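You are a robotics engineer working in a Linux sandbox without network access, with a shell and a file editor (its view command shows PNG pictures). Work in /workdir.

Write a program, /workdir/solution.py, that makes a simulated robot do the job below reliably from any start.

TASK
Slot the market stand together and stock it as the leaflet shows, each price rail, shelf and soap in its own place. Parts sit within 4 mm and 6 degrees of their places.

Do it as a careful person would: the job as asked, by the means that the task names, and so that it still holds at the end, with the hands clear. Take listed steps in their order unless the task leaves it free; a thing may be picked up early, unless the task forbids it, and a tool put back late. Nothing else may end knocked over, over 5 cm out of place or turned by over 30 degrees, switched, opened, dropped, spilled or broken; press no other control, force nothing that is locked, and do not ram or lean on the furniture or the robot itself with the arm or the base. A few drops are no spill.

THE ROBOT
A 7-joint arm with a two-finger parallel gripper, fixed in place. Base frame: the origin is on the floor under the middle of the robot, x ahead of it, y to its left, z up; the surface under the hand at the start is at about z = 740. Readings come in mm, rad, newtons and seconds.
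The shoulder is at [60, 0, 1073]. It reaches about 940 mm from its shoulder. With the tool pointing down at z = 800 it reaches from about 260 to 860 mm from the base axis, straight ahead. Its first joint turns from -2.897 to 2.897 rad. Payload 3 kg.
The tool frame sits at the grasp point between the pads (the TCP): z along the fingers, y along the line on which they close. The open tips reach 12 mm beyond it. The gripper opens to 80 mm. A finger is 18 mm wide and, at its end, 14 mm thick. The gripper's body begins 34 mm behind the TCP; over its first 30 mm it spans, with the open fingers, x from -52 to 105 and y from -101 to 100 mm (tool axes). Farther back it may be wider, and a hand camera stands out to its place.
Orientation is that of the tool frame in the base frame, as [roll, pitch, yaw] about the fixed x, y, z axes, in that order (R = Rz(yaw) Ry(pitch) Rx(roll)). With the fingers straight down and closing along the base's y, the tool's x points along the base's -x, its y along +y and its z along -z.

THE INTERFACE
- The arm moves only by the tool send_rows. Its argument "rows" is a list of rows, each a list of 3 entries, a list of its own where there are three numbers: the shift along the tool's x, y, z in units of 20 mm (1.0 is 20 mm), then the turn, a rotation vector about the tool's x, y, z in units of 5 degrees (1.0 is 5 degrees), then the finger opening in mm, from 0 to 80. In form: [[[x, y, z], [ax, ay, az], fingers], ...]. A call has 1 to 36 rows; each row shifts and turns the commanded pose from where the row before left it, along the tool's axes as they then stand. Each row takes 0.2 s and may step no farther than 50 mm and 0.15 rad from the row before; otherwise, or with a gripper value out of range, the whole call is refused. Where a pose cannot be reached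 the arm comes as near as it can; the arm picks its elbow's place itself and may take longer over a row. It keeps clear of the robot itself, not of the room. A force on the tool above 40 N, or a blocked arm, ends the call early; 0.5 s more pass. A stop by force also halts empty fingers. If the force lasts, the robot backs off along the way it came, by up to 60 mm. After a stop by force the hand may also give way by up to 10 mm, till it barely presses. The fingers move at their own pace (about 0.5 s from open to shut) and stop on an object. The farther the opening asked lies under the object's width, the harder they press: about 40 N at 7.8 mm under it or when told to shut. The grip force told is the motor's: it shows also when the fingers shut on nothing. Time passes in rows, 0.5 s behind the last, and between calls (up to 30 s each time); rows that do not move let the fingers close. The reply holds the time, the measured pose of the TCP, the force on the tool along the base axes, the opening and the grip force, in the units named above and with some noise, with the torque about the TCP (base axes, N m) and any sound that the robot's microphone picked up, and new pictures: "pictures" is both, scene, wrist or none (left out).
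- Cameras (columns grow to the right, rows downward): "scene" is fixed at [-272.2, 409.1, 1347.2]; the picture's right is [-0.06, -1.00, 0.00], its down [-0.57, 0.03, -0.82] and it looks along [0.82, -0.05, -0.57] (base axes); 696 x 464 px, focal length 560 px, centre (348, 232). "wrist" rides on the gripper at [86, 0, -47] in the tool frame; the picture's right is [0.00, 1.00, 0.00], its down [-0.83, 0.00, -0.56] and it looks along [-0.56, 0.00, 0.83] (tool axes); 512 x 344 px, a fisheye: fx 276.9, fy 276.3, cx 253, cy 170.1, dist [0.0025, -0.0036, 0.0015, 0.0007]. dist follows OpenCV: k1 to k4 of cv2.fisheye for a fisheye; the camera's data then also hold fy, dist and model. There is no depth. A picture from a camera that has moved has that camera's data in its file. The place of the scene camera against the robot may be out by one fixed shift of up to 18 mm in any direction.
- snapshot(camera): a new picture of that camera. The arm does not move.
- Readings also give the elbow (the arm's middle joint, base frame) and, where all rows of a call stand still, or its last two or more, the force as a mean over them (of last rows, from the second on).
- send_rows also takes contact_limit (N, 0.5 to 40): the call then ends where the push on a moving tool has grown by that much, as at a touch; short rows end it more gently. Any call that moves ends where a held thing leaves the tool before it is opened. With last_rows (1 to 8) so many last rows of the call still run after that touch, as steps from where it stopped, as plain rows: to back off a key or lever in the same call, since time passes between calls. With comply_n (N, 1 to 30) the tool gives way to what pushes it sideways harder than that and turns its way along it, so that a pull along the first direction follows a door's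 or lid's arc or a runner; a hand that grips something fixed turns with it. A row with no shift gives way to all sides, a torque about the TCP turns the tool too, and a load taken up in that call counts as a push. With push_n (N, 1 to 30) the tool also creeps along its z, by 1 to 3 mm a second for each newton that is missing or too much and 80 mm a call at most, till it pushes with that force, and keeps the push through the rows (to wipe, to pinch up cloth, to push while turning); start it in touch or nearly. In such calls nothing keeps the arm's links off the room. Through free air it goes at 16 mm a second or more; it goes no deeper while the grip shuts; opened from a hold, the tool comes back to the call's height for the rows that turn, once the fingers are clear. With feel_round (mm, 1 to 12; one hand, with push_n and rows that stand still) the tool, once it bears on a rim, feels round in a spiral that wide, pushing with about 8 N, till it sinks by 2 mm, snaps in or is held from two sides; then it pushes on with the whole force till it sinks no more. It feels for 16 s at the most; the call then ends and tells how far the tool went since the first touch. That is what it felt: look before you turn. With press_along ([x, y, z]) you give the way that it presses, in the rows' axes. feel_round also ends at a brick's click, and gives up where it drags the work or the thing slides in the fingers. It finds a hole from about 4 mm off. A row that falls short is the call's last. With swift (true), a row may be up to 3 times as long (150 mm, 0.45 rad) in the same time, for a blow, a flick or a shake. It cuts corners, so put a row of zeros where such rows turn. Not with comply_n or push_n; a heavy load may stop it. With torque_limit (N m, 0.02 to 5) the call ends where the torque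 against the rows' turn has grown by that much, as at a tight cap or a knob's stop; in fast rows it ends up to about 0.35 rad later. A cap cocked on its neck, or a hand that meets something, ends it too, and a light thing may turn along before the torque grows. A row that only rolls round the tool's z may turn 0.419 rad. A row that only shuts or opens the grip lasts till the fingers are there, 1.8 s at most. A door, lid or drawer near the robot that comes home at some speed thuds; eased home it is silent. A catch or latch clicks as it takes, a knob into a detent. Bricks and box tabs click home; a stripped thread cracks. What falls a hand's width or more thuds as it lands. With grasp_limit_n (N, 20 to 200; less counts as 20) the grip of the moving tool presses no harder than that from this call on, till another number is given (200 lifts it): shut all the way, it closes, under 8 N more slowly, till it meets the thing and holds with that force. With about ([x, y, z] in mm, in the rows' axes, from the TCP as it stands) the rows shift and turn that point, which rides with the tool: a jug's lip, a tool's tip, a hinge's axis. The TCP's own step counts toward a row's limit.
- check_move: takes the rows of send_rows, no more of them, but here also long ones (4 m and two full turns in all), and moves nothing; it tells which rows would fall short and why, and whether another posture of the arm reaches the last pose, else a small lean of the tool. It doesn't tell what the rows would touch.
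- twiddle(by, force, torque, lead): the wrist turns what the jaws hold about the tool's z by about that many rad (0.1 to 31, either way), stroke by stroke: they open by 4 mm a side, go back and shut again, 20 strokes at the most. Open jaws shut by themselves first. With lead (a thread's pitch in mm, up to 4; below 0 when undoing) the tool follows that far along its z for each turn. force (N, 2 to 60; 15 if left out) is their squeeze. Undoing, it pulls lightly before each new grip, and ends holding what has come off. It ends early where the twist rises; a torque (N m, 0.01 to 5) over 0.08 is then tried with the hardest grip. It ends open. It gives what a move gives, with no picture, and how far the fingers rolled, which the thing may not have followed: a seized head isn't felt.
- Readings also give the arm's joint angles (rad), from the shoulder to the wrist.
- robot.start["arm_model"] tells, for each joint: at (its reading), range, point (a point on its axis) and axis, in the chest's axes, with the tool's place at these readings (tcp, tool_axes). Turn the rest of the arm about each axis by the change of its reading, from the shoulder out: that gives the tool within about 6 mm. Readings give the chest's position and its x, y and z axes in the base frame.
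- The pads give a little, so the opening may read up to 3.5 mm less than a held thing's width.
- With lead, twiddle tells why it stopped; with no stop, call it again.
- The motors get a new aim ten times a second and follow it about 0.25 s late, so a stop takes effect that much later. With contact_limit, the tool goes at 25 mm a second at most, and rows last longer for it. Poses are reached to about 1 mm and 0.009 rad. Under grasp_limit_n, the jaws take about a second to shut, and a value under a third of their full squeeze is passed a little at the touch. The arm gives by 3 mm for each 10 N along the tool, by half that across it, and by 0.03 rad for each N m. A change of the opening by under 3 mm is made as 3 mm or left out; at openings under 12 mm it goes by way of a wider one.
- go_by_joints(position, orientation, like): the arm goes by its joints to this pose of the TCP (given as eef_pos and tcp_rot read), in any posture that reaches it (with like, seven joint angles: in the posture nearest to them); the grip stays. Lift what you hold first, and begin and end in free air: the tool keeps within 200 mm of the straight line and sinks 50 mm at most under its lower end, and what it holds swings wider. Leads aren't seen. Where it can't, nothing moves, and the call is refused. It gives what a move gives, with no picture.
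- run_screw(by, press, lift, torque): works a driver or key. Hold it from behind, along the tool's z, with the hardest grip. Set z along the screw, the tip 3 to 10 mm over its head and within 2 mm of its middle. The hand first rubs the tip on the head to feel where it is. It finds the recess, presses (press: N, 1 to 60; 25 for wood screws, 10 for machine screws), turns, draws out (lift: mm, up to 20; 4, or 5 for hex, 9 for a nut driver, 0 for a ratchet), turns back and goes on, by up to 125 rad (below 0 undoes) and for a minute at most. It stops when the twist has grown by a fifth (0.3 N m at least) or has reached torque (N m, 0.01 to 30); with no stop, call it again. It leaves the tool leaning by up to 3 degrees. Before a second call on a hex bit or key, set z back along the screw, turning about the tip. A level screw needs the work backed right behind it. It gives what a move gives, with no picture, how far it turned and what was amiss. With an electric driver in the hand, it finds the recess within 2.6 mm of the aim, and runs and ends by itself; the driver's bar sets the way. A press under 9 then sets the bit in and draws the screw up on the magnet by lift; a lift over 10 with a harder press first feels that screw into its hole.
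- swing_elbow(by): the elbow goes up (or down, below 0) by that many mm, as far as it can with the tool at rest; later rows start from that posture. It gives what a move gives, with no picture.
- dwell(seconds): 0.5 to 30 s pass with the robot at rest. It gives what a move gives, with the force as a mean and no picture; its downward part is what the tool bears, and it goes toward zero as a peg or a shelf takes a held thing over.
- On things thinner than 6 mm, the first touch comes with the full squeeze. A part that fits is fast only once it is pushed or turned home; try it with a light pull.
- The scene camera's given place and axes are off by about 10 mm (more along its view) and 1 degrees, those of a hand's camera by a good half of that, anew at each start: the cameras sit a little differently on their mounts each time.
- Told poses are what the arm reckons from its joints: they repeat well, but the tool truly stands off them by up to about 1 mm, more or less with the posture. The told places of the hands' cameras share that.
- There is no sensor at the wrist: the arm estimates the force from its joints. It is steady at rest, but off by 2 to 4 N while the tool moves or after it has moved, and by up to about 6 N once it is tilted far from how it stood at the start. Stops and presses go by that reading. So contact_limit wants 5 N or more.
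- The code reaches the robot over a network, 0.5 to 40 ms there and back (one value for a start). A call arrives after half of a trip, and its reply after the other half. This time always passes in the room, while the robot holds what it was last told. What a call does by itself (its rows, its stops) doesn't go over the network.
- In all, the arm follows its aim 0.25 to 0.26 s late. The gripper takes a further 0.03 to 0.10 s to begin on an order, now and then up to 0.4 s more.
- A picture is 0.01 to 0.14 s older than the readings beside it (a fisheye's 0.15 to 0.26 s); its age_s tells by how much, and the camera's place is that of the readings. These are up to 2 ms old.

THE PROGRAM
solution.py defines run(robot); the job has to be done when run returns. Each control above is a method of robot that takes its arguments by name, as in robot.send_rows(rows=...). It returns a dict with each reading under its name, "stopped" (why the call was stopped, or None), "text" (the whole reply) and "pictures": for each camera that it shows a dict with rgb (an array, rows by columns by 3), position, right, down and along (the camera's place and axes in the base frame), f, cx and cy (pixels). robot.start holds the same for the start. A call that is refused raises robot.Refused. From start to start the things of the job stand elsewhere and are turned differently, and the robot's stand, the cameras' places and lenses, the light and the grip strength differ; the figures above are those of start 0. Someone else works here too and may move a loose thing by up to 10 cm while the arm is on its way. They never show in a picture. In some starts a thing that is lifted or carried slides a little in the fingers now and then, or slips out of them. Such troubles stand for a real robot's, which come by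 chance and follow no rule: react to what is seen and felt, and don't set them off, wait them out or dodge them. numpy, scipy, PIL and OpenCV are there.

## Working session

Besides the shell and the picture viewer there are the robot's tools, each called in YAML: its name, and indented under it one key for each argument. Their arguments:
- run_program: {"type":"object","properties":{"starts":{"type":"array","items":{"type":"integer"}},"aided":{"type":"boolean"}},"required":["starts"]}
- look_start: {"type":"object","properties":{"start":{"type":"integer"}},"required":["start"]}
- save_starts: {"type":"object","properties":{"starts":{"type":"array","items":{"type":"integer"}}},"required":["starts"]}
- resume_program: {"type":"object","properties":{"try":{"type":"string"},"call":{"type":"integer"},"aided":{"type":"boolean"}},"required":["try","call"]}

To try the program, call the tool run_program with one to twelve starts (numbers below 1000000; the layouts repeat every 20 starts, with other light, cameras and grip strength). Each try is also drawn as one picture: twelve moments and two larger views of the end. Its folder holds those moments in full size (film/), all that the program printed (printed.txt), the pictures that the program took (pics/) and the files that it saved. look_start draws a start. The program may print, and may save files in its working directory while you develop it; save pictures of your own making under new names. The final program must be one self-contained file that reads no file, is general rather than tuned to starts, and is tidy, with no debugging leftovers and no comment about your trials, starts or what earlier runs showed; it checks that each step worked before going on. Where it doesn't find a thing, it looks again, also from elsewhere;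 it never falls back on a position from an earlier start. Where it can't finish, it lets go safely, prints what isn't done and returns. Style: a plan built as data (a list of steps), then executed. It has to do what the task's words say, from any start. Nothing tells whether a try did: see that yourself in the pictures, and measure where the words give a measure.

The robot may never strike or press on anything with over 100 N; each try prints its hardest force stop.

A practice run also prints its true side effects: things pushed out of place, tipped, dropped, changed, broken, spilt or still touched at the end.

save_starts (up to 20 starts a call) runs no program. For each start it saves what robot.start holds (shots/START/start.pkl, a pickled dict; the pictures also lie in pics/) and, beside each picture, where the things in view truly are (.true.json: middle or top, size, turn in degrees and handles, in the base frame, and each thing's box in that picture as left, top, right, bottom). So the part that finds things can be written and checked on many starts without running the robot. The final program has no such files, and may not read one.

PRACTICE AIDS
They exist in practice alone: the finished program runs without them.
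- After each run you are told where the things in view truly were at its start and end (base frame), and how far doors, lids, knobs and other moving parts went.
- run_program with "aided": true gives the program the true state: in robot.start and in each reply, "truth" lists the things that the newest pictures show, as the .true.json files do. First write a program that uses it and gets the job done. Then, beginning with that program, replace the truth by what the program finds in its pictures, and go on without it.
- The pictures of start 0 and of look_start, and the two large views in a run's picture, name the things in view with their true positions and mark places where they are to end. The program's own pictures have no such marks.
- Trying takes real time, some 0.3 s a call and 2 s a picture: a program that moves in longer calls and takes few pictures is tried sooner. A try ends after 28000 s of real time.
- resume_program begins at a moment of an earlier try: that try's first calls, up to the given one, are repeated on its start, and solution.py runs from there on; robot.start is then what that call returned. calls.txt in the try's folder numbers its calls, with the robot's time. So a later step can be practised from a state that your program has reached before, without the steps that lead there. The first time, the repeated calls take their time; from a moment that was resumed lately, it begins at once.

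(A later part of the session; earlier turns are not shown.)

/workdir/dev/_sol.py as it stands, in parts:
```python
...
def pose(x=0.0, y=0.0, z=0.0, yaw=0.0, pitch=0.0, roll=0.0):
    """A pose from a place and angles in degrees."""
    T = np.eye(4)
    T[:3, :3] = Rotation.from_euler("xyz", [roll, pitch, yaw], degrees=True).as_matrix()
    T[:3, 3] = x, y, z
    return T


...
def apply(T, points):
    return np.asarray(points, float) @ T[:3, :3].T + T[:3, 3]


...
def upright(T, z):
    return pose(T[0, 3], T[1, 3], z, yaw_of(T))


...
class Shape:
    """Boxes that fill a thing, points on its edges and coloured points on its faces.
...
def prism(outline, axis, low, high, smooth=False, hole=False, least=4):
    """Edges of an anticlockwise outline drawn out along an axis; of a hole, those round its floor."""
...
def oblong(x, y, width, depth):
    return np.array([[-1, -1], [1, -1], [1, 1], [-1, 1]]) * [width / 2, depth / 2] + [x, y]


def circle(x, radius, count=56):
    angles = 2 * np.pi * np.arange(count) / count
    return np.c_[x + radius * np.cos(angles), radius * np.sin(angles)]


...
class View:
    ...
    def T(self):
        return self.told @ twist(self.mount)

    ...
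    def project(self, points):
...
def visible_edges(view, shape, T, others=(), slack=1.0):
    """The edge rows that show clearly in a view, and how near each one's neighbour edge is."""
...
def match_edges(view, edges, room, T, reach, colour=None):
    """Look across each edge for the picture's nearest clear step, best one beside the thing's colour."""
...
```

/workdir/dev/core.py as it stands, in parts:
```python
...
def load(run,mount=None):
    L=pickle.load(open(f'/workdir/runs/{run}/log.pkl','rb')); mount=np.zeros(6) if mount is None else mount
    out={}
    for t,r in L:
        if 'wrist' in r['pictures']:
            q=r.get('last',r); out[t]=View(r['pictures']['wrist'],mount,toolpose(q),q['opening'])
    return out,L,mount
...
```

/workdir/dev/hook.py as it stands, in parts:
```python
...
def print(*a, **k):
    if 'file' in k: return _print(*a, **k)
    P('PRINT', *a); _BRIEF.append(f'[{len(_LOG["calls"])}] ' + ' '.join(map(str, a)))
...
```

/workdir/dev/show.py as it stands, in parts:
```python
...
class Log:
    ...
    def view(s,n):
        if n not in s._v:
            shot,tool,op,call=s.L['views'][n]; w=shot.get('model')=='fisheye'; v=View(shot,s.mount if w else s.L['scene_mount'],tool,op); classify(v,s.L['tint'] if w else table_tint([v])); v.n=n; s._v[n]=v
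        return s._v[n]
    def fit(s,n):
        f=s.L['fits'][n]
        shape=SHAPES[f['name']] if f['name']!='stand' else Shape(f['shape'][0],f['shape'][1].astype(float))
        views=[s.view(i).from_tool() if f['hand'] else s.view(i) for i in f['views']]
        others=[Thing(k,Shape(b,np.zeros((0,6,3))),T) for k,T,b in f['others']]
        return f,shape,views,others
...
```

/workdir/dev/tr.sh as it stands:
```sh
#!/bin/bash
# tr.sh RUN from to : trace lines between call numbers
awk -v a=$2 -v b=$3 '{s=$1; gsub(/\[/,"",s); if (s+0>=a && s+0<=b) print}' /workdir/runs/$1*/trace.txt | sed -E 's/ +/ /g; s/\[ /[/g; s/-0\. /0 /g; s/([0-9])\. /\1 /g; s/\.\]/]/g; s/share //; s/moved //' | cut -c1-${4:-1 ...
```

View /workdir/v/show.png

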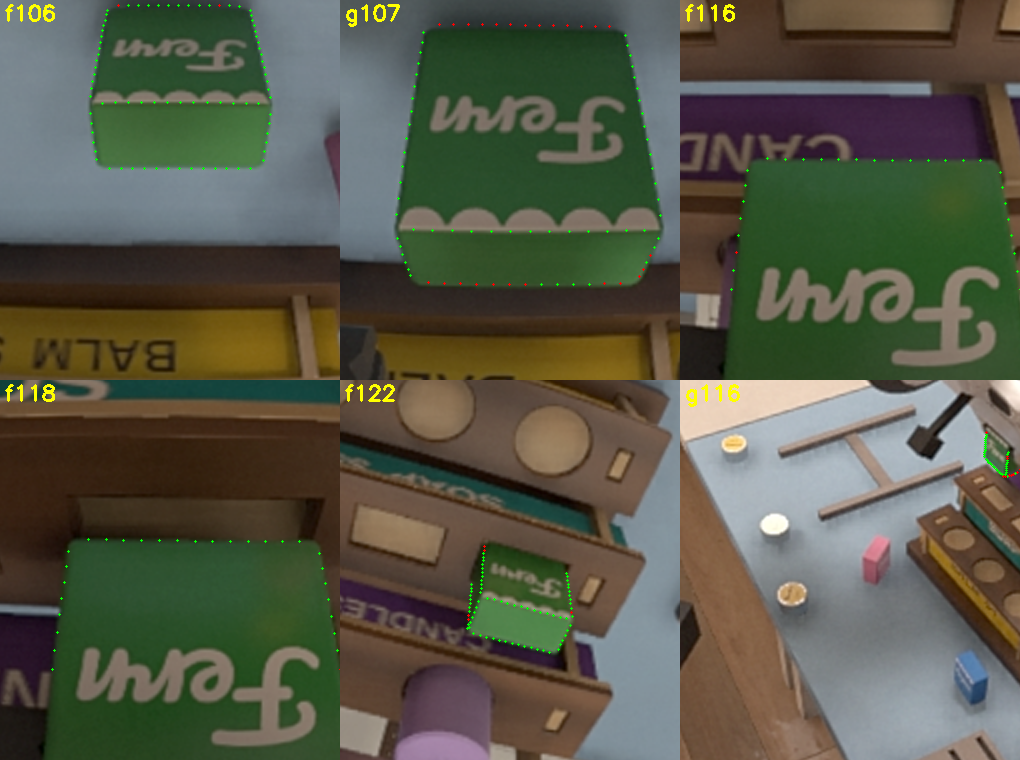

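```bash
cd /workdir/dev; cat > t25.py <<'E'
from state import *
from scipy.optimize import least_squares
def soap(p): return prism(oblong(0,0,p[0],p[1]),2,p[2],p[3])
def candle(p):
    e=prism(circle(0,p[0],56),2,p[2],p[3],smooth=True); return e
for kind,make,p0 in (('green soap',soap,[40,20,0,46]),('candle',candle,[20,20,2.5,43.5])):
  for run in ('011_start32','011_start24','011_start26','011_start30','011_start22'):
    G=Log(run); tab=G.L['table']
    ns=[n for n,f in enumerate(G.L['fits']) if f['name']==kind and len(f['views'])==2 and not f['hand'] and f['T'][2,3]<745]
    for n in ns[:2]:
        f,shape,views,others=G.fit(n); T=upright(f['T'],tab)
        views=views+[G.view(i) for i in range(1,8)]
        x=np.r_[p0,0,0,0].astype(float)
        for it in range(3):
            sh=Shape(shape.boxes,make(x),round=shape.round,colour=shape.colour); Tx=T@pose(x[4],x[5],0,x[6]); M=[]
            if len(sh.edges)!=len(make(x+1e-3)): x[:2]-=0.01; sh.edges=make(x)
            for v in views:
                e,room=visible_edges(v,sh,Tx,others)
                if kind=='candle': k=e[:,2,2]>-0.5; e,room=e[k],room[k]
                if len(e)<5: continue
                M.append((v,e[:,0].copy(),*match_edges(v,e,room,Tx,3,shape.colour)))
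            x0=x.copy()
            def res(x):
                out=[]
                for v,p,seen,nn,w in M:
                    q=p*[x[0]/x0[0],(x[1]/x0[1] if kind!='candle' else x[0]/x0[0]),1]; q[:,2]=x[2]+(p[:,2]-x0[2])*(x[3]-x[2])/(x0[3]-x0[2])
                    out.append(((v.project(apply(T@pose(x[4],x[5],0,x[6]),q))-seen)*nn).sum(1)*w)
                return np.r_[np.concatenate(out),(x-x0)*0.02]
            x=least_squares(res,x,loss='soft_l1',f_scale=0.4).x
        print(kind,run,round(tab,1),x, 'rms',np.median(abs(res(x))).round(2))
E
python t25.py; python show.py 011_start22 f85:190,60,320,210 g86:170,110,340,300 f101:170,110,340,300 c=3 s=4; ./tr.sh 011_start22 448 531 | grep -v "fit#.*stand"
```

```text
[448 601s] attempt candle
[448 601s] take candle grip[0 0 38 0 -22 90] [745.2 250.6 740 0 0 -60.3]
[453 607s] fit#93 candle [v79] 0.96 n 78 [-0.1 -0.3 -0.1 0 0 0.1]
[458 612s] fit#94 candle [v79,v80] 0.77 n 126 [0.2 0.1 0 0 0 -0.8]
[460 615s] feel free end-goal [0.1 0 -0.3] F [-1.6, -0.2, 0.9]
[466 620s] grip (0, 25) -> 39.2 21.7 F [-1.2, -0.9, 0.6]
[467 622s] insert candle
[471 629s] fit#95 candle HELD [v81,v82] 0.85 n 28 [-0.1 0.2 0.7 -0.6 0 0 ]
[475 632s] fit#98 candle HELD [v83,v84] 1.00 n 32 [0.1 0.4 0.2 0.1 0 0 ]
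[475 632s] lower [466.4 538 882 0 0 -44.2] 4.0
[480 639s] feel TOUCH end-goal [0.1 0.7 3.3] F [0.2, 1.1, 1.2]
[480 639s] -> lower True
[489 649s] sits candle [v85]
[489 649s] fit#103 candle [v85] 0.88 n 71 [-1.3 0.2 -1.1 -0.1 -0.2 0.1]
[489 649s] -> sits True
[489 649s] attempt candle
[489 649s] take candle grip[0 0 38 0 -22 90] [319 337.4 740.3 0 0 -0.5]
[494 656s] fit#104 candle [v86] 0.95 n 76 [0.4 -0.5 -0.1 0 0 0.1]
[499 660s] fit#105 candle [v86,v87] 0.75 n 122 [0.1 0.2 -0.1 0 0 0.5]
[501 663s] feel free end-goal [1.2 -0.2 -0.3] F [-0.1, 1.5, -0.9]
[507 669s] grip (0, 25) -> 39.2 21.9 F [-0.7, 0.5, -0.3]
[508 671s] insert candle
[512 677s] fit#106 candle HELD [v88,v89] 0.84 n 27 [-0.1 0 0.1 -0.9 0 0 ]
[516 681s] fit#109 candle HELD [v90,v91] 0.94 n 29 [-0.3 0 1.3 0.8 0.1 0 ]
[516 681s] lower [527.5 479.1 881.8 0 0 -44.2] 4.0
[521 688s] feel free end-goal [-0.5 0.2 4.3] F [-3.1, -0.5, 6.0]
[521 688s] -> lower True
[530 697s] sits candle [v92]
[530 697s] fit#114 candle [v92] 0.82 n 66 [0.2 0.5 -0.8 -0.2 -0.3 0 ]
[530 697s] -> sits True
[530 697s] attempt green soap
[530 697s] take green soap grip[0 0 40 0 -8 90] [223.9 460.7 740.3 0 0 63.7]Traceback (most recent call last):
  File "/workdir/dev/t25.py", line 29, in <module>
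    x=least_squares(res,x,loss='soft_l1',f_scale=0.4).x
      ~~~~~~~~~~~~~^^^^^^^^^^^^^^^^^^^^^^^^^^^^^^^^^^
    return func(*args, **kwargs)
    vector_fun = VectorFunction(
        fun_wrapped,
    ...<6 lines>...
        workers=workers
    )
    self._update_fun()
    ~~~~~~~~~~~~~~~~^^
    self.f = self.fun_wrapped(xp_copy(self.x))
             ~~~~~~~~~~~~~~~~^^^^^^^^^^^^^^^^^
    return np.atleast_1d(self.fun(x))
                         ~~~~~~~~^^^
    return self.f(x, *self.args, **self.kwargs)
           ~~~~~~^^^^^^^^^^^^^^^^^^^^^^^^^^^^^^
  File "/workdir/dev/t25.py", line 28, in res
    return np.r_[np.concatenate(out),(x-x0)*0.02]
                 ~~~~~~~~~~~~~~^^^^^
ValueError: need at least one array to concatenate
```

View /workdir/v/show.png

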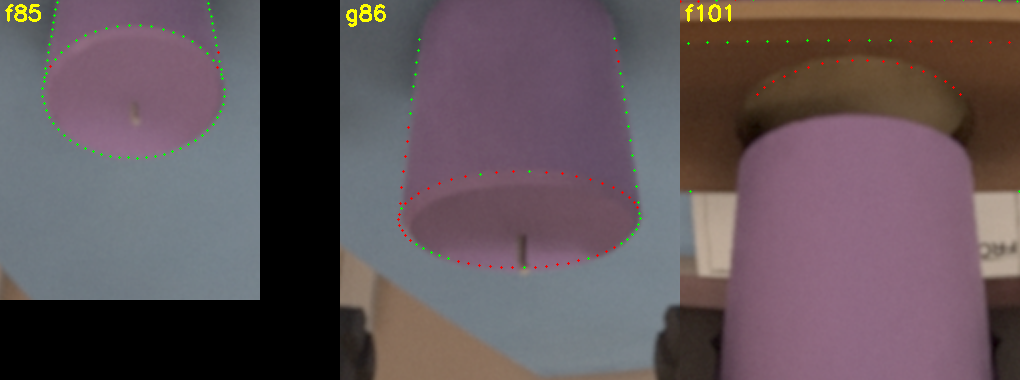

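```bash
cd /workdir/dev; sed -i 's/sh=Shape(shape.boxes,make(x),/sh=Shape([(-x[0]\/2,-x[1]\/2,x[2]),(x[0]\/2,x[1]\/2,x[3])],make(x),/; /x\[:2\]-=0.01/d' t25.py; sed -i "s/if kind=='candle': k=e\[:,2,2\]>-0.5; e,room=e\[k\],room\[k\]/pass/; s/\[20,20,2.5,43.5\]/[19.7,20,1.0,43.5]/" t25.py; python t25.py
```

```text
green soap 011_start32 740.5 [39.12 19.49  1.47 45.68  0.06 -1.78  0.16] rms 0.21
green soap 011_start32 740.5 [39.1  19.34  1.46 45.6   0.04 -1.98  0.24] rms 0.21
green soap 011_start24 740.6 [39.09 19.49  1.44 45.66 -0.03 -2.17  0.02] rms 0.27
green soap 011_start26 740.2 [39.11 19.05  1.97 46.07 -0.02 -2.29 -0.54] rms 0.27
green soap 011_start30 740.1 [39.26 19.32  1.64 46.01 -0.02 -2.06  0.11] rms 0.22
green soap 011_start22 740.3 [39.02 19.02  2.81 46.68 -0.03 -2.52  0.26] rms 0.22
candle 011_start32 740.5 [19.96 20.    1.74 42.81  0.02  0.24 11.14] rms 0.15
candle 011_start32 740.5 [ 19.95  20.     1.78  42.74  -0.01   0.04 -26.  ] rms 0.28
candle 011_start24 740.6 [ 19.76  20.     2.43  43.35  -0.04  -0.11 -33.69] rms 0.33
candle 011_start24 740.6 [20.52 20.    2.65 43.22 -0.09 -0.01  0.58] rms 0.35
candle 011_start26 740.2 [ 20.41  20.     2.06  42.98  -0.03  -0.39 -18.68] rms 0.24
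candle 011_start26 740.2 [19.83 20.    2.47 43.31 -0.06 -0.44  1.23] rms 0.28
candle 011_start30 740.1 [19.74 20.    2.71 43.67 -0.03 -0.58 -1.65] rms 0.3
candle 011_start30 740.1 [ 20.03  20.     1.62  43.57   0.14  -0.49 -12.66] rms 0.22
candle 011_start22 740.3 [20.06 20.    3.34 43.63 -0.03 -0.11  0.89] rms 0.18
candle 011_start22 740.3 [19.86 20.    3.59 43.7   0.05 -0.32  4.57] rms 0.16
```

```bash
cd /workdir; python - <<'E'
import glob,pickle,numpy as np
np.set_printoptions(precision=1,suppress=True,linewidth=170)
for d in sorted(glob.glob('runs/011*')):
    L=pickle.load(open(d+'/log.pkl','rb'))
    print(d[-7:],'force',max(c[2].get('finger_force',0) for c in L['calls']), [(n,f['name'][:8],round(f['share'],2),str(f['D'].round(1))) for n,f in enumerate(L['fits']) if f['hand'] and 'soap'!=f['name'].split()[-1] and (np.abs(f['D'][:3]).max()>2.5 or np.abs(f['D'][3:]).max()>2.5 or f['share']<0.6)])
    del L
E
grep -h "!!" runs/011*/trace.txt | cut -c1-150 | grep -v "out of reach" | head -20; dev/tr.sh 011_start28 66 130 | grep -v "HELD"
```

```text
start20 force 44.6 [(3, 'panel', 0.6, '[-0.7 -0.5  0.1 -0.  -0.  -0.2]'), (5, 'panel', 0.59, '[-0.5  0.2 -0.1  0.1  0.  -0. ]'), (87, 'candle', 0.8, '[-0.6  4.2 -1.3 -6.9  0.1 -0. ]'), (96, 'candle', 0.77, '[-0.3  3.8 -1.4 -5.9  0.   0. ]'), (98, 'candle', 0.6, '[-0.2  3.4 -2.  -2.   0.   0. ]'), (105, 'candle', 0.8, '[-0.6  3.4 -2.7 -7.9  0.1 -0. ]')]
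start21 force 24.2 []
start22 force 37.8 [(24, 'tin rail', 1.0, '[-0.1  0.5 -1.5 -0.  -2.9  0.1]'), (62, 'soap she', 0.79, '[-2.8 -0.4  0.   0.1 -0.1  0.1]')]
start23 force 22.6 []
start24 force 28.6 [(98, 'candle', 1.0, '[-0.8  2.   0.8 -3.1  0.2 -0. ]')]
start26 force 36.6 []
start27 force 22.8 []
start28 force 27.7 [(56, 'soap rai', 0.93, '[-1.6 -0.6  4.8  0.2  0.  -0. ]')]
start29 force 27.1 []
start30 force 21.9 [(99, 'candle', 0.91, '[-0.5 -0.1  1.   2.5  0.2 -0. ]')]
start31 force 26.7 []
start32 force 29.7 [(24, 'tin rail', 0.94, '[ 1.2 -0.2 -1.3 -0.  -2.7  0.1]'), (98, 'candle', 0.74, '[-0.4 -1.8 -1.5 -3.3  0.1 -0. ]'), (101, 'candle', 1.0, '[-0.5  1.2  1.2  3.7  0.1  0. ]')]
[328 445s]   !! stopped in row 12: the held thing left the tool; the commanded pose is now the measured one | heard: thud stopped in row 12: the held 
[268 373s]   !! stopped in row 5: the held thing left the tool; the commanded pose is now the measured one | stopped in row 5: the held thing left the
[419 569s]   !! stopped in row 4: the held thing left the tool; the commanded pose is now the measured one | stopped in row 4: the held thing left the
[67 132s] fit#4 stand [v15] 0.05 n 6 [0 0 0 0 0 -0.1]
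[67 132s] fit#5 stand [v15] 0.81 n 74 [14.7 6.2 0 0 0 0.3]
[71 135s] fit#7 stand [v17] 0.56 n 61 [0 0.4 0 0 0 -0.2]
[71 135s] fit#8 stand [v17] 0.56 n 61 [-0.1 0.4 0 0 0 -0.3]
[71 135s] fit#9 stand [v17] 0.55 n 60 [0 0 0 0 0 -0]
[71 135s] lower [444.4 557.5 745.2 0 0 -48 ] 15.0
[76 143s] feel free end-goal [0.5 0.6 0.9] F [-0.3, 0.0, -0.6]
[76 143s] -> lower True
[85 153s] fit#10 stand [v19] 0.72 n 455 [1.4 -0.3 -0.8 0 0.1 0.8]
[85 153s] fit#11 stand [v19] 0.74 n 469 [1.2 -0.3 -1.5 0.1 0.2 0.7]
[85 153s] sits panel [v19]
[85 153s] fit#12 panel [v19] 0.91 n 392 [-1.2 1.6 -4.5 0.2 0.2 -0.4]
[85 153s] -> sits False
[85 153s] PRINT The panel doesn't sit right.
[85 153s] attempt panel
[85 153s] take panel grip[0 39 128 0 -28 90] [444.5 557.6 740.7 0.2 0.2 -47.7]
[90 159s] fit#13 panel [v20] 0.94 n 171 [-0.3 -0.4 0 0 0 0 ]
[95 164s] fit#14 panel [v20,v21] 0.91 n 314 [0.1 0.3 0 0 -0.1 -0.1]
[97 167s] feel free end-goal [-0.7 -0.3 0 ] F [0.5, -0.5, 1.4]
[103 173s] grip (0, 200.0) -> 6.0 26.5 F [0.3, -0.5, 0.8]
[104 175s] insert panel
[108 177s] fit#16 stand [v22] 0.59 n 67 [-1 0.1 0 0 0 -0.4]
[108 177s] fit#17 stand [v22] 0.61 n 69 [-1.2 0.2 0 0 0 -0.5]
[112 180s] fit#19 stand [v24] 0.52 n 56 [0.2 -0.2 0 0 0 0 ]
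[112 180s] fit#20 stand [v24] 0.52 n 56 [0.2 -0.3 0 0 0 0.1]
[118 190s] fit#21 stand [v26,v27] 0.94 n 630 [-0.7 -3.7 -0.2 0 -0.1 -0.2]
[118 190s] fit#22 stand [v24] 1.00 n 90 [0.3 0.2 0.1 0 0 0.1]
[118 190s] lower [492.9 560.8 745.2 0 0 -47.7] 15.0
[124 200s] feel TOUCH end-goal [-0.6 0.4 17.4] F [-0.3, -0.3, 0.2]
[125 203s] ROUND [0.2 -0.2 -12.8] rot 0.3 3s it sank and bears again, or is held from two sides; 
[125 203s] -> lower True
```

```bash
cd /workdir; cat > dev/t26.py <<'E'
import glob,pickle,numpy as np,sys
np.set_printoptions(precision=1,suppress=True,linewidth=170)
for d in sys.argv[1:]:
  for d in sorted(glob.glob(f'/workdir/runs/{d}*')):
    L=pickle.load(open(d+'/log.pkl','rb')); C=L['calls']
    for i,c in enumerate(C):
        if 'left the tool' in str(c[2].get('stopped')):
            print(d[-11:],i+1)
            for j in range(i-3,i+1):
                n,k,r=C[j]
                if n=='snapshot': continue
                rows=k['rows']; print('   ',len(rows),'rows, max step',round(max(np.linalg.norm(x[0])*20 for x in rows)),r['time_s'],r['eef_pos'],r['opening'],r['finger_force'],str(r['stopped'])[:20], 'thud' in r['text'])
E
python dev/t26.py 010_start5 011_start23 011_start28; dev/tr.sh 011_start23 296 345 | grep -v "fit#" | head -20; dev/tr.sh 011_start28 262 300 | grep -v "stand" | head -30;  dev/tr.sh 011_start28 405 434 | grep -v "stand"|head -24
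```

```text
/010_start5 616
    1 rows, max step 0 790.8 [809.6, 139.6, 812.2] 5.9 35.4 None False
    3 rows, max step 0 791.9 [809.5, 139.7, 812.2] 5.9 36.0 None False
    7 rows, max step 5 793.8 [809.8, 139.9, 842.2] 5.9 36.1 None False
    25 rows, max step 29 796.0 [809.2, 141.2, 1057.9] 0.0 28.1 stopped in row 9: th True
011_start23 328
    1 rows, max step 0 442.0 [354.9, 739.2, 771.6] 13.3 21.9 None False
    3 rows, max step 0 443.1 [354.9, 739.0, 771.6] 13.3 22.0 None False
    7 rows, max step 5 445.0 [354.1, 739.0, 800.8] 13.3 21.7 None False
    30 rows, max step 26 448.1 [378.6, 692.6, 1012.5] 0.0 16.3 stopped in row 12: t True
011_start28 268
    2 rows, max step 1 370.7 [637.7, 178.7, 772.3] 17.6 0.1 None False
    1 rows, max step 0 371.6 [637.8, 178.7, 772.3] 5.5 26.8 None False
    3 rows, max step 0 372.7 [637.8, 178.7, 772.3] 5.5 27.0 None False
    6 rows, max step 6 374.1 [637.6, 178.9, 800.4] 0.0 20.8 stopped in row 5: th False
011_start28 419
    1 rows, max step 0 565.9 [325.7, 713.6, 772.4] 13.2 27.1 None False
    3 rows, max step 0 567.0 [325.7, 713.7, 772.4] 13.2 27.0 None False
    6 rows, max step 6 568.8 [326.5, 712.7, 802.5] 13.2 27.0 None False
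    22 rows, max step 28 570.3 [308.2, 664.1, 885.3] 0.0 20.9 stopped in row 4: th False
[299 412s] feel TOUCH end-goal [0.2 0.5 3.5] F [0.0, 0.4, 0.7]
[299 412s] -> lower True
[308 421s] sits tin shelf [v53]
[308 421s] -> sits True
[308 421s] attempt soap shelf
[308 421s] take soap shelf grip[0 -18 18 0 0 180] [366.8 751.7 753.9 0 0 -44.7]
[320 437s] feel free end-goal [0 0.9 -0.6] F [-0.1, -0.1, 1.7]
[326 443s] grip (0, 200.0) -> 13.3 22.0 F [0.8, 1.0, 0.8]
[327 445s] insert soap shelf
[328 445s] !! stopped in row 12: the held thing left the tool; the commanded pose is now the measured one | heard: thud stopped in row 12: t
[328 448s] PRINT soap shelf: it has slipped out of the fingers
[328 448s] recover
[333 454s] find_again soap shelf
[342 470s] attempt soap shelf
[342 470s] find_kit []
[267 373s] grip (0, 200.0) -> 5.5 27.0 F [1.7, 0.2, 0.1]
[268 373s] !! stopped in row 5: the held thing left the tool; the commanded pose is now the measured one | stopped in row 5: the held thing 
[268 374s] PRINT soap rail: it has slipped out of the fingers
[268 374s] recover
[273 380s] find_again soap rail
[276 386s] fit#48 soap rail [v49] 0.79 n 97 [1 -0.9 0.1 0 0 -0.8]
[276 386s] fit#49 soap rail [v49] 0.78 n 96 [23.7 -1.6 0 0 0 -1.6]
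[276 386s] fit#50 soap rail [v49] 0.67 n 87 [-3.8 0.1 0 0 0 2.3]
[276 386s] fit#51 soap rail [v49] 0.55 n 75 [-15.1 1.5 0 0 0 -1.6]
[276 386s] fit#52 soap rail [v49] 0.62 n 78 [-38.2 -0.6 0 0 0 2.7]
[276 386s] fit#53 soap rail [v49] 0.48 n 67 [-30.1 -0.5 0 0 0 -3.3]
[276 386s] attempt soap rail
[276 386s] take soap rail grip[37 0 29 0 0 180] [614 202.3 740.3 0 0 -42.7]
[281 396s] fit#54 soap rail [v50] 0.93 n 161 [-0.6 -1.5 0 0 0 0 ]
[286 401s] fit#55 soap rail [v50,v51] 0.92 n 278 [0 0 0.2 0 0 0 ]
[288 404s] feel free end-goal [0.5 -0.3 0.4] F [0.9, -1.0, 0.8]
[294 410s] grip (0, 200.0) -> 6.0 26.7 F [0.7, -1.3, 0.2]
[295 412s] insert soap rail
[299 417s] fit#56 soap rail HELD [v52,v53] 0.93 n 200 [-1.6 -0.6 4.8 0.2 0 0 ]
[409 558s] fit#82 soap shelf [v71,v72] 0.99 n 477 [0 -0.1 0.1 0 0 0 ]
[411 561s] feel free end-goal [-1 0.3 -0.7] F [-0.1, -1.0, 1.4]
[417 567s] grip (0, 200.0) -> 13.2 27.0 F [0.6, -1.0, 0.5]
[418 569s] insert soap shelf
[419 569s] !! stopped in row 4: the held thing left the tool; the commanded pose is now the measured one | stopped in row 4: the held thing 
[419 570s] PRINT soap shelf: it has slipped out of the fingers
[419 570s] recover
[424 576s] find_again soap shelf
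[427 580s] fit#83 soap shelf [v73] 0.68 n 92 [-3.4 -1.5 0.2 0 0 0.1]
[427 580s] fit#84 soap shelf [v73] 0.68 n 92 [-12.9 -2.1 0.2 0 0 -0.5]
[430 585s] fit#85 soap shelf [v74] 0.56 n 71 [-1.1 -1.5 0.1 0 0 0.4]
[433 591s] fit#86 soap shelf [v75] 0.82 n 141 [4.6 -2.6 0.1 0 0 -0.1]
[433 591s] attempt soap shelf
[433 591s] make_way soap shelf [547.3 481.2 836.2 0 0 -47.6]
[433 591s] PRINT soap shelf: the soap shelf can't be reached
[433 591s] recover
[434 593s] attempt soap shelf
[434 593s] make_way soap shelf [547.3 481.2 836.2 0 0 -47.6]
[434 593s] PRINT soap shelf: the soap shelf can't be reached
[434 593s] recover
```

```bash
cd /workdir
dev/tr.sh 011_start21 236 292 | head -40; grep -n "force" runs/011_start21/calls.txt | head -3; python - <<'E'
import pickle,numpy as np
L=pickle.load(open('/workdir/runs/011_start21/log.pkl','rb'))
for i,c in enumerate(L['calls']):
    if c[2].get('stopped') and '40' in c[2]['stopped'] and 'force' in c[2]['stopped']: print(i+1,{k:v for k,v in c[1].items() if k!='rows'},c[2]['text'][:400])
s=pickle.load(open('/workdir/shots/0/start.pkl','rb')); print(s['arm_model'])
E
```

```text
[236 348s] fit#38 stand [v42] 0.92 n 1162 [-0.3 0.2 0 0 0.2 0 ]
[236 348s] sits soap rail [v42]
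[236 348s] fit#39 soap rail [v42] 0.91 n 168 [0.3 -0.1 -0.2 0 0.2 0 ]
[236 348s] -> sits True
[236 348s] attempt candle rail
[236 348s] take candle rail grip[37 0 29 0 0 180] [591.6 42 743.7 0 0.1 -45 ]
[241 355s] fit#40 candle rail [v43] 0.91 n 106 [0.5 -2.2 0.1 0 0 -0.2]
[246 360s] fit#41 candle rail [v43,v44] 0.93 n 188 [0 -0.3 0.1 0 0 -0.1]
[248 363s] feel free end-goal [0.1 0.5 -0.5] F [0.1, 0.7, 0.5]
[254 369s] grip (0, 200.0) -> 5.5 22.6 F [1.0, 0.6, -0.8]
[255 371s] insert candle rail
[259 378s] fit#42 candle rail HELD [v45,v46] 0.89 n 243 [1.8 -1.3 0.7 0.1 -0.3 -0.1]
[259 378s] fit#43 stand [v45] 0.94 n 950 [0.1 0 0.3 0 0.2 0 ]
[263 381s] fit#44 candle rail HELD [v47,v48] 0.81 n 220 [-0.3 0.2 -0.2 0.1 -0.2 0 ]
[263 381s] fit#45 stand [v47] 0.94 n 993 [-0.1 0.2 0.4 0 0.2 0 ]
[263 381s] fit#46 stand [v47] 0.92 n 354 [0.1 0 0.2 -0.1 0.1 0 ]
[263 381s] lower [571.9 415.7 842.5 -0.1 0.1 -125.9] 34.0
[268 391s] feel free end-goal [0.8 0.6 3.9] F [0.0, 1.2, 4.8]
[268 391s] -> lower True
[277 401s] fit#47 stand [v49] 0.89 n 1182 [-0.3 -0.3 0.4 -0.1 0.2 0 ]
[277 401s] sits candle rail [v49]
[277 401s] fit#48 candle rail [v49] 0.88 n 150 [-1.4 -5.3 0.5 -8.9 -1 0.3]
[277 401s] -> sits False
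[277 401s] PRINT The candle rail doesn't sit right.
[277 401s] attempt candle rail
[277 401s] take candle rail grip[37 0 29 0 0 180] [568.4 420.6 842.8 -8.9 -1 -125.6]
[282 406s] fit#49 candle rail [v50] 0.68 n 115 [-1.1 0.6 0.2 0.2 0.1 0.1]
[282 406s] find_again candle rail
[285 409s] fit#50 candle rail [v51] 0.95 n 156 [-1.1 1.3 -0.2 0 0 -0.1]
[285 409s] fit#51 candle rail [v51] 0.83 n 153 [3.3 0 0 0 0 -1.4]
[285 409s] fit#52 candle rail [v51] 0.95 n 156 [30.2 -0.8 -0.1 0 0 -1.4]
[285 409s] fit#53 candle rail [v51] 0.78 n 145 [-13.1 0.9 0 0 0 -1.3]
[285 409s] fit#54 candle rail [v51] 0.78 n 139 [-31.1 -1.4 0 0 0 1.3]
[288 414s] fit#55 candle rail [v52] 0.99 n 168 [-1.5 1.3 0 0 0 -0.4]
[288 414s] fit#56 candle rail [v52] 0.99 n 169 [25.3 1.5 0 0.1 0 1.3]
[288 414s] fit#57 candle rail [v52] 0.99 n 168 [21.5 -1.5 0 -0.1 0 -1 ]
[288 414s] fit#58 candle rail [v52] 0.66 n 137 [-26.8 1.6 -0.1 -0.1 0 -1.1]
[288 414s] fit#59 candle rail [v52] 0.72 n 146 [-0.4 -1.6 0 0 0 -1.4]
[291 422s] fit#60 candle rail [v53] 0.93 n 233 [-1.9 1 -0.3 0 0 -0.8]
[291 422s] fit#61 candle rail [v53] 0.94 n 236 [-23 0.5 -0.4 0.1 0 -1.4]
26 {'pictures': 'none', 'contact_limit': 6.0} time_s: 45.4
eef_pos: [550.3, 441.3, 772.3]
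tcp_rot: [3.141, -0.005, -2.412]
force: [0.6, 0.6, 1.0]
torque: [0.03, 0.15, 0.0]
opening: 0.0
finger_force: 0.0
joint angles: [0.668, 0.775, 0.07, 1.738, -0.082, 0.637, 0.054]
elbow: [276.1, 178.0, 1241.0]
joints allow a turn about the tool's z of: [2.618, -4.189]
chest position: [0.1, 0.1, 1073.0]
chest axes: [[1.0, 0.0, 0.0], [0.0, 1.0, 0.0], [0.0, 0.
{'at': [0.96936, -0.01292, 0.0007, 2.2246, -0.00035, 0.92956, 0.9704], 'range': [[-2.86234, 2.86234], [-1.72788, 1.72788], [-2.86234, 2.86234], [0.10472, 3.03687], [-2.86234, 2.86234], [-0.57596, 3.12414], [-3.64774, 2.07694]], 'point': [[60.0, 0.0, 0.0], [60.0, 0.0, 0.0], [57.7, -3.4, 316.0], [104.3, 64.7, 317.0], [306.2, 359.3, 153.6], [306.2, 359.3, 153.6], [356.0, 431.9, 46.6]], 'axis': [[0.0, 0.0, 1.0], [-0.8245, 0.5658, 0.0], [-0.0073, -0.0107, 0.9999], [-0.8249, 0.5653, 0.0], [0.4532, 0.6612, -0.5978], [-0.825, 0.5652, -0.0002], [0.0004, 0.0002, -1.0]], 'slides': [False, False, False, False, False, False, False], 'tcp': [356.0, 431.9, -53.4], 'tool_axes': [[-1.0, 0.0003, -0.0004], [0.0003, 1.0, 0.0002], [0.0004, 0.0002, -1.0]]}
```

```bash
cd /workdir; python dev/show.py 011_start29 f5 f7 f9 c=3 s=1; cp v/show.png v/a.png; python dev/show.py 011_start22 f4 f6 f13 c=3 s=1; cp v/show.png v/b.png;  python dev/show.py 011_start23 v59 v60 v61 c=3 s=1; python -c "
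import cv2,numpy as np
cv2.imwrite('/workdir/v/show.png',np.vstack([cv2.imread(f'/workdir/v/{n}.png') for n in ('a','b','show')]))"; grep -c . runs/011_start23/trace.txt; dev/tr.sh 011_start20 466 562 | grep -v "stand" | head -34
```

```text
380
[468 645s] feel free end-goal [-0.9 0.1 1.4] F [0.3, 1.0, 2.3]
[468 645s] -> lower True
[477 654s] sits candle [v82]
[477 654s] fit#93 candle [v82] 0.94 n 75 [-0.5 1.7 -3.1 0 0 0.2]
[477 654s] -> sits False
[477 654s] PRINT The candle doesn't sit right.
[477 654s] attempt candle
[477 654s] take candle grip[0 0 38 0 -22 90] [605 450.7 878.2 0 0 -44.5]
[482 660s] fit#94 candle [v83] 1.00 n 79 [0.1 0 1.1 0 0 1 ]
[487 664s] fit#95 candle [v83,v84] 0.81 n 129 [0 -0.3 0.3 0 0 -0.1]
[489 668s] feel free end-goal [0.2 -0.3 0.5] F [0.4, 1.7, 1.1]
[495 674s] grip (0, 25) -> 39.9 21.9 F [1.4, 1.0, 0.1]
[496 675s] insert candle
[500 677s] fit#96 candle HELD [v85,v86] 0.77 n 27 [-0.3 3.8 -1.4 -5.9 0 0 ]
[504 680s] fit#98 candle HELD [v87,v88] 0.60 n 21 [-0.2 3.4 -2 -2 0 0 ]
[504 680s] lower [604.1 450.8 881.6 0 -0.1 -44.7] 4.0
[509 686s] feel free end-goal [0.3 -0.3 2.6] F [1.2, 0.7, 4.2]
[509 686s] -> lower True
[518 696s] sits candle [v89]
[518 696s] fit#102 candle [v89] 0.93 n 74 [-0.7 0.6 -2.9 -0.2 0 0.2]
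[518 696s] -> sits False
[518 696s] PRINT The candle doesn't sit right.
[518 696s] attempt candle
[518 696s] take candle grip[0 0 38 0 -22 90] [604.4 450.4 878.4 -0.2 0 -44.5]
[523 701s] fit#103 candle [v90] 0.95 n 75 [0.1 -0.1 0.3 0 0 0.1]
[528 706s] fit#104 candle [v90,v91] 0.76 n 121 [0 -0.3 0.4 0 0 0.1]
[530 709s] feel free end-goal [0 -0.3 0.4] F [0.5, 0.6, 0.3]
[536 715s] grip (0, 25) -> 39.5 22.0 F [0.7, 1.0, -0.8]
[537 716s] insert candle
[541 718s] fit#105 candle HELD [v92,v93] 0.80 n 28 [-0.6 3.4 -2.7 -7.9 0.1 0 ]
[545 721s] fit#107 candle HELD [v94,v95] 0.78 n 28 [-0.3 0.5 -0.1 -0.2 0 0 ]
[545 721s] lower [604.3 450.9 881.5 0 -0.1 -44.7] 4.0
[550 727s] feel free end-goal [-0.1 -0.1 1.7] F [2.9, 1.5, 2.4]
[550 727s] -> lower True
```

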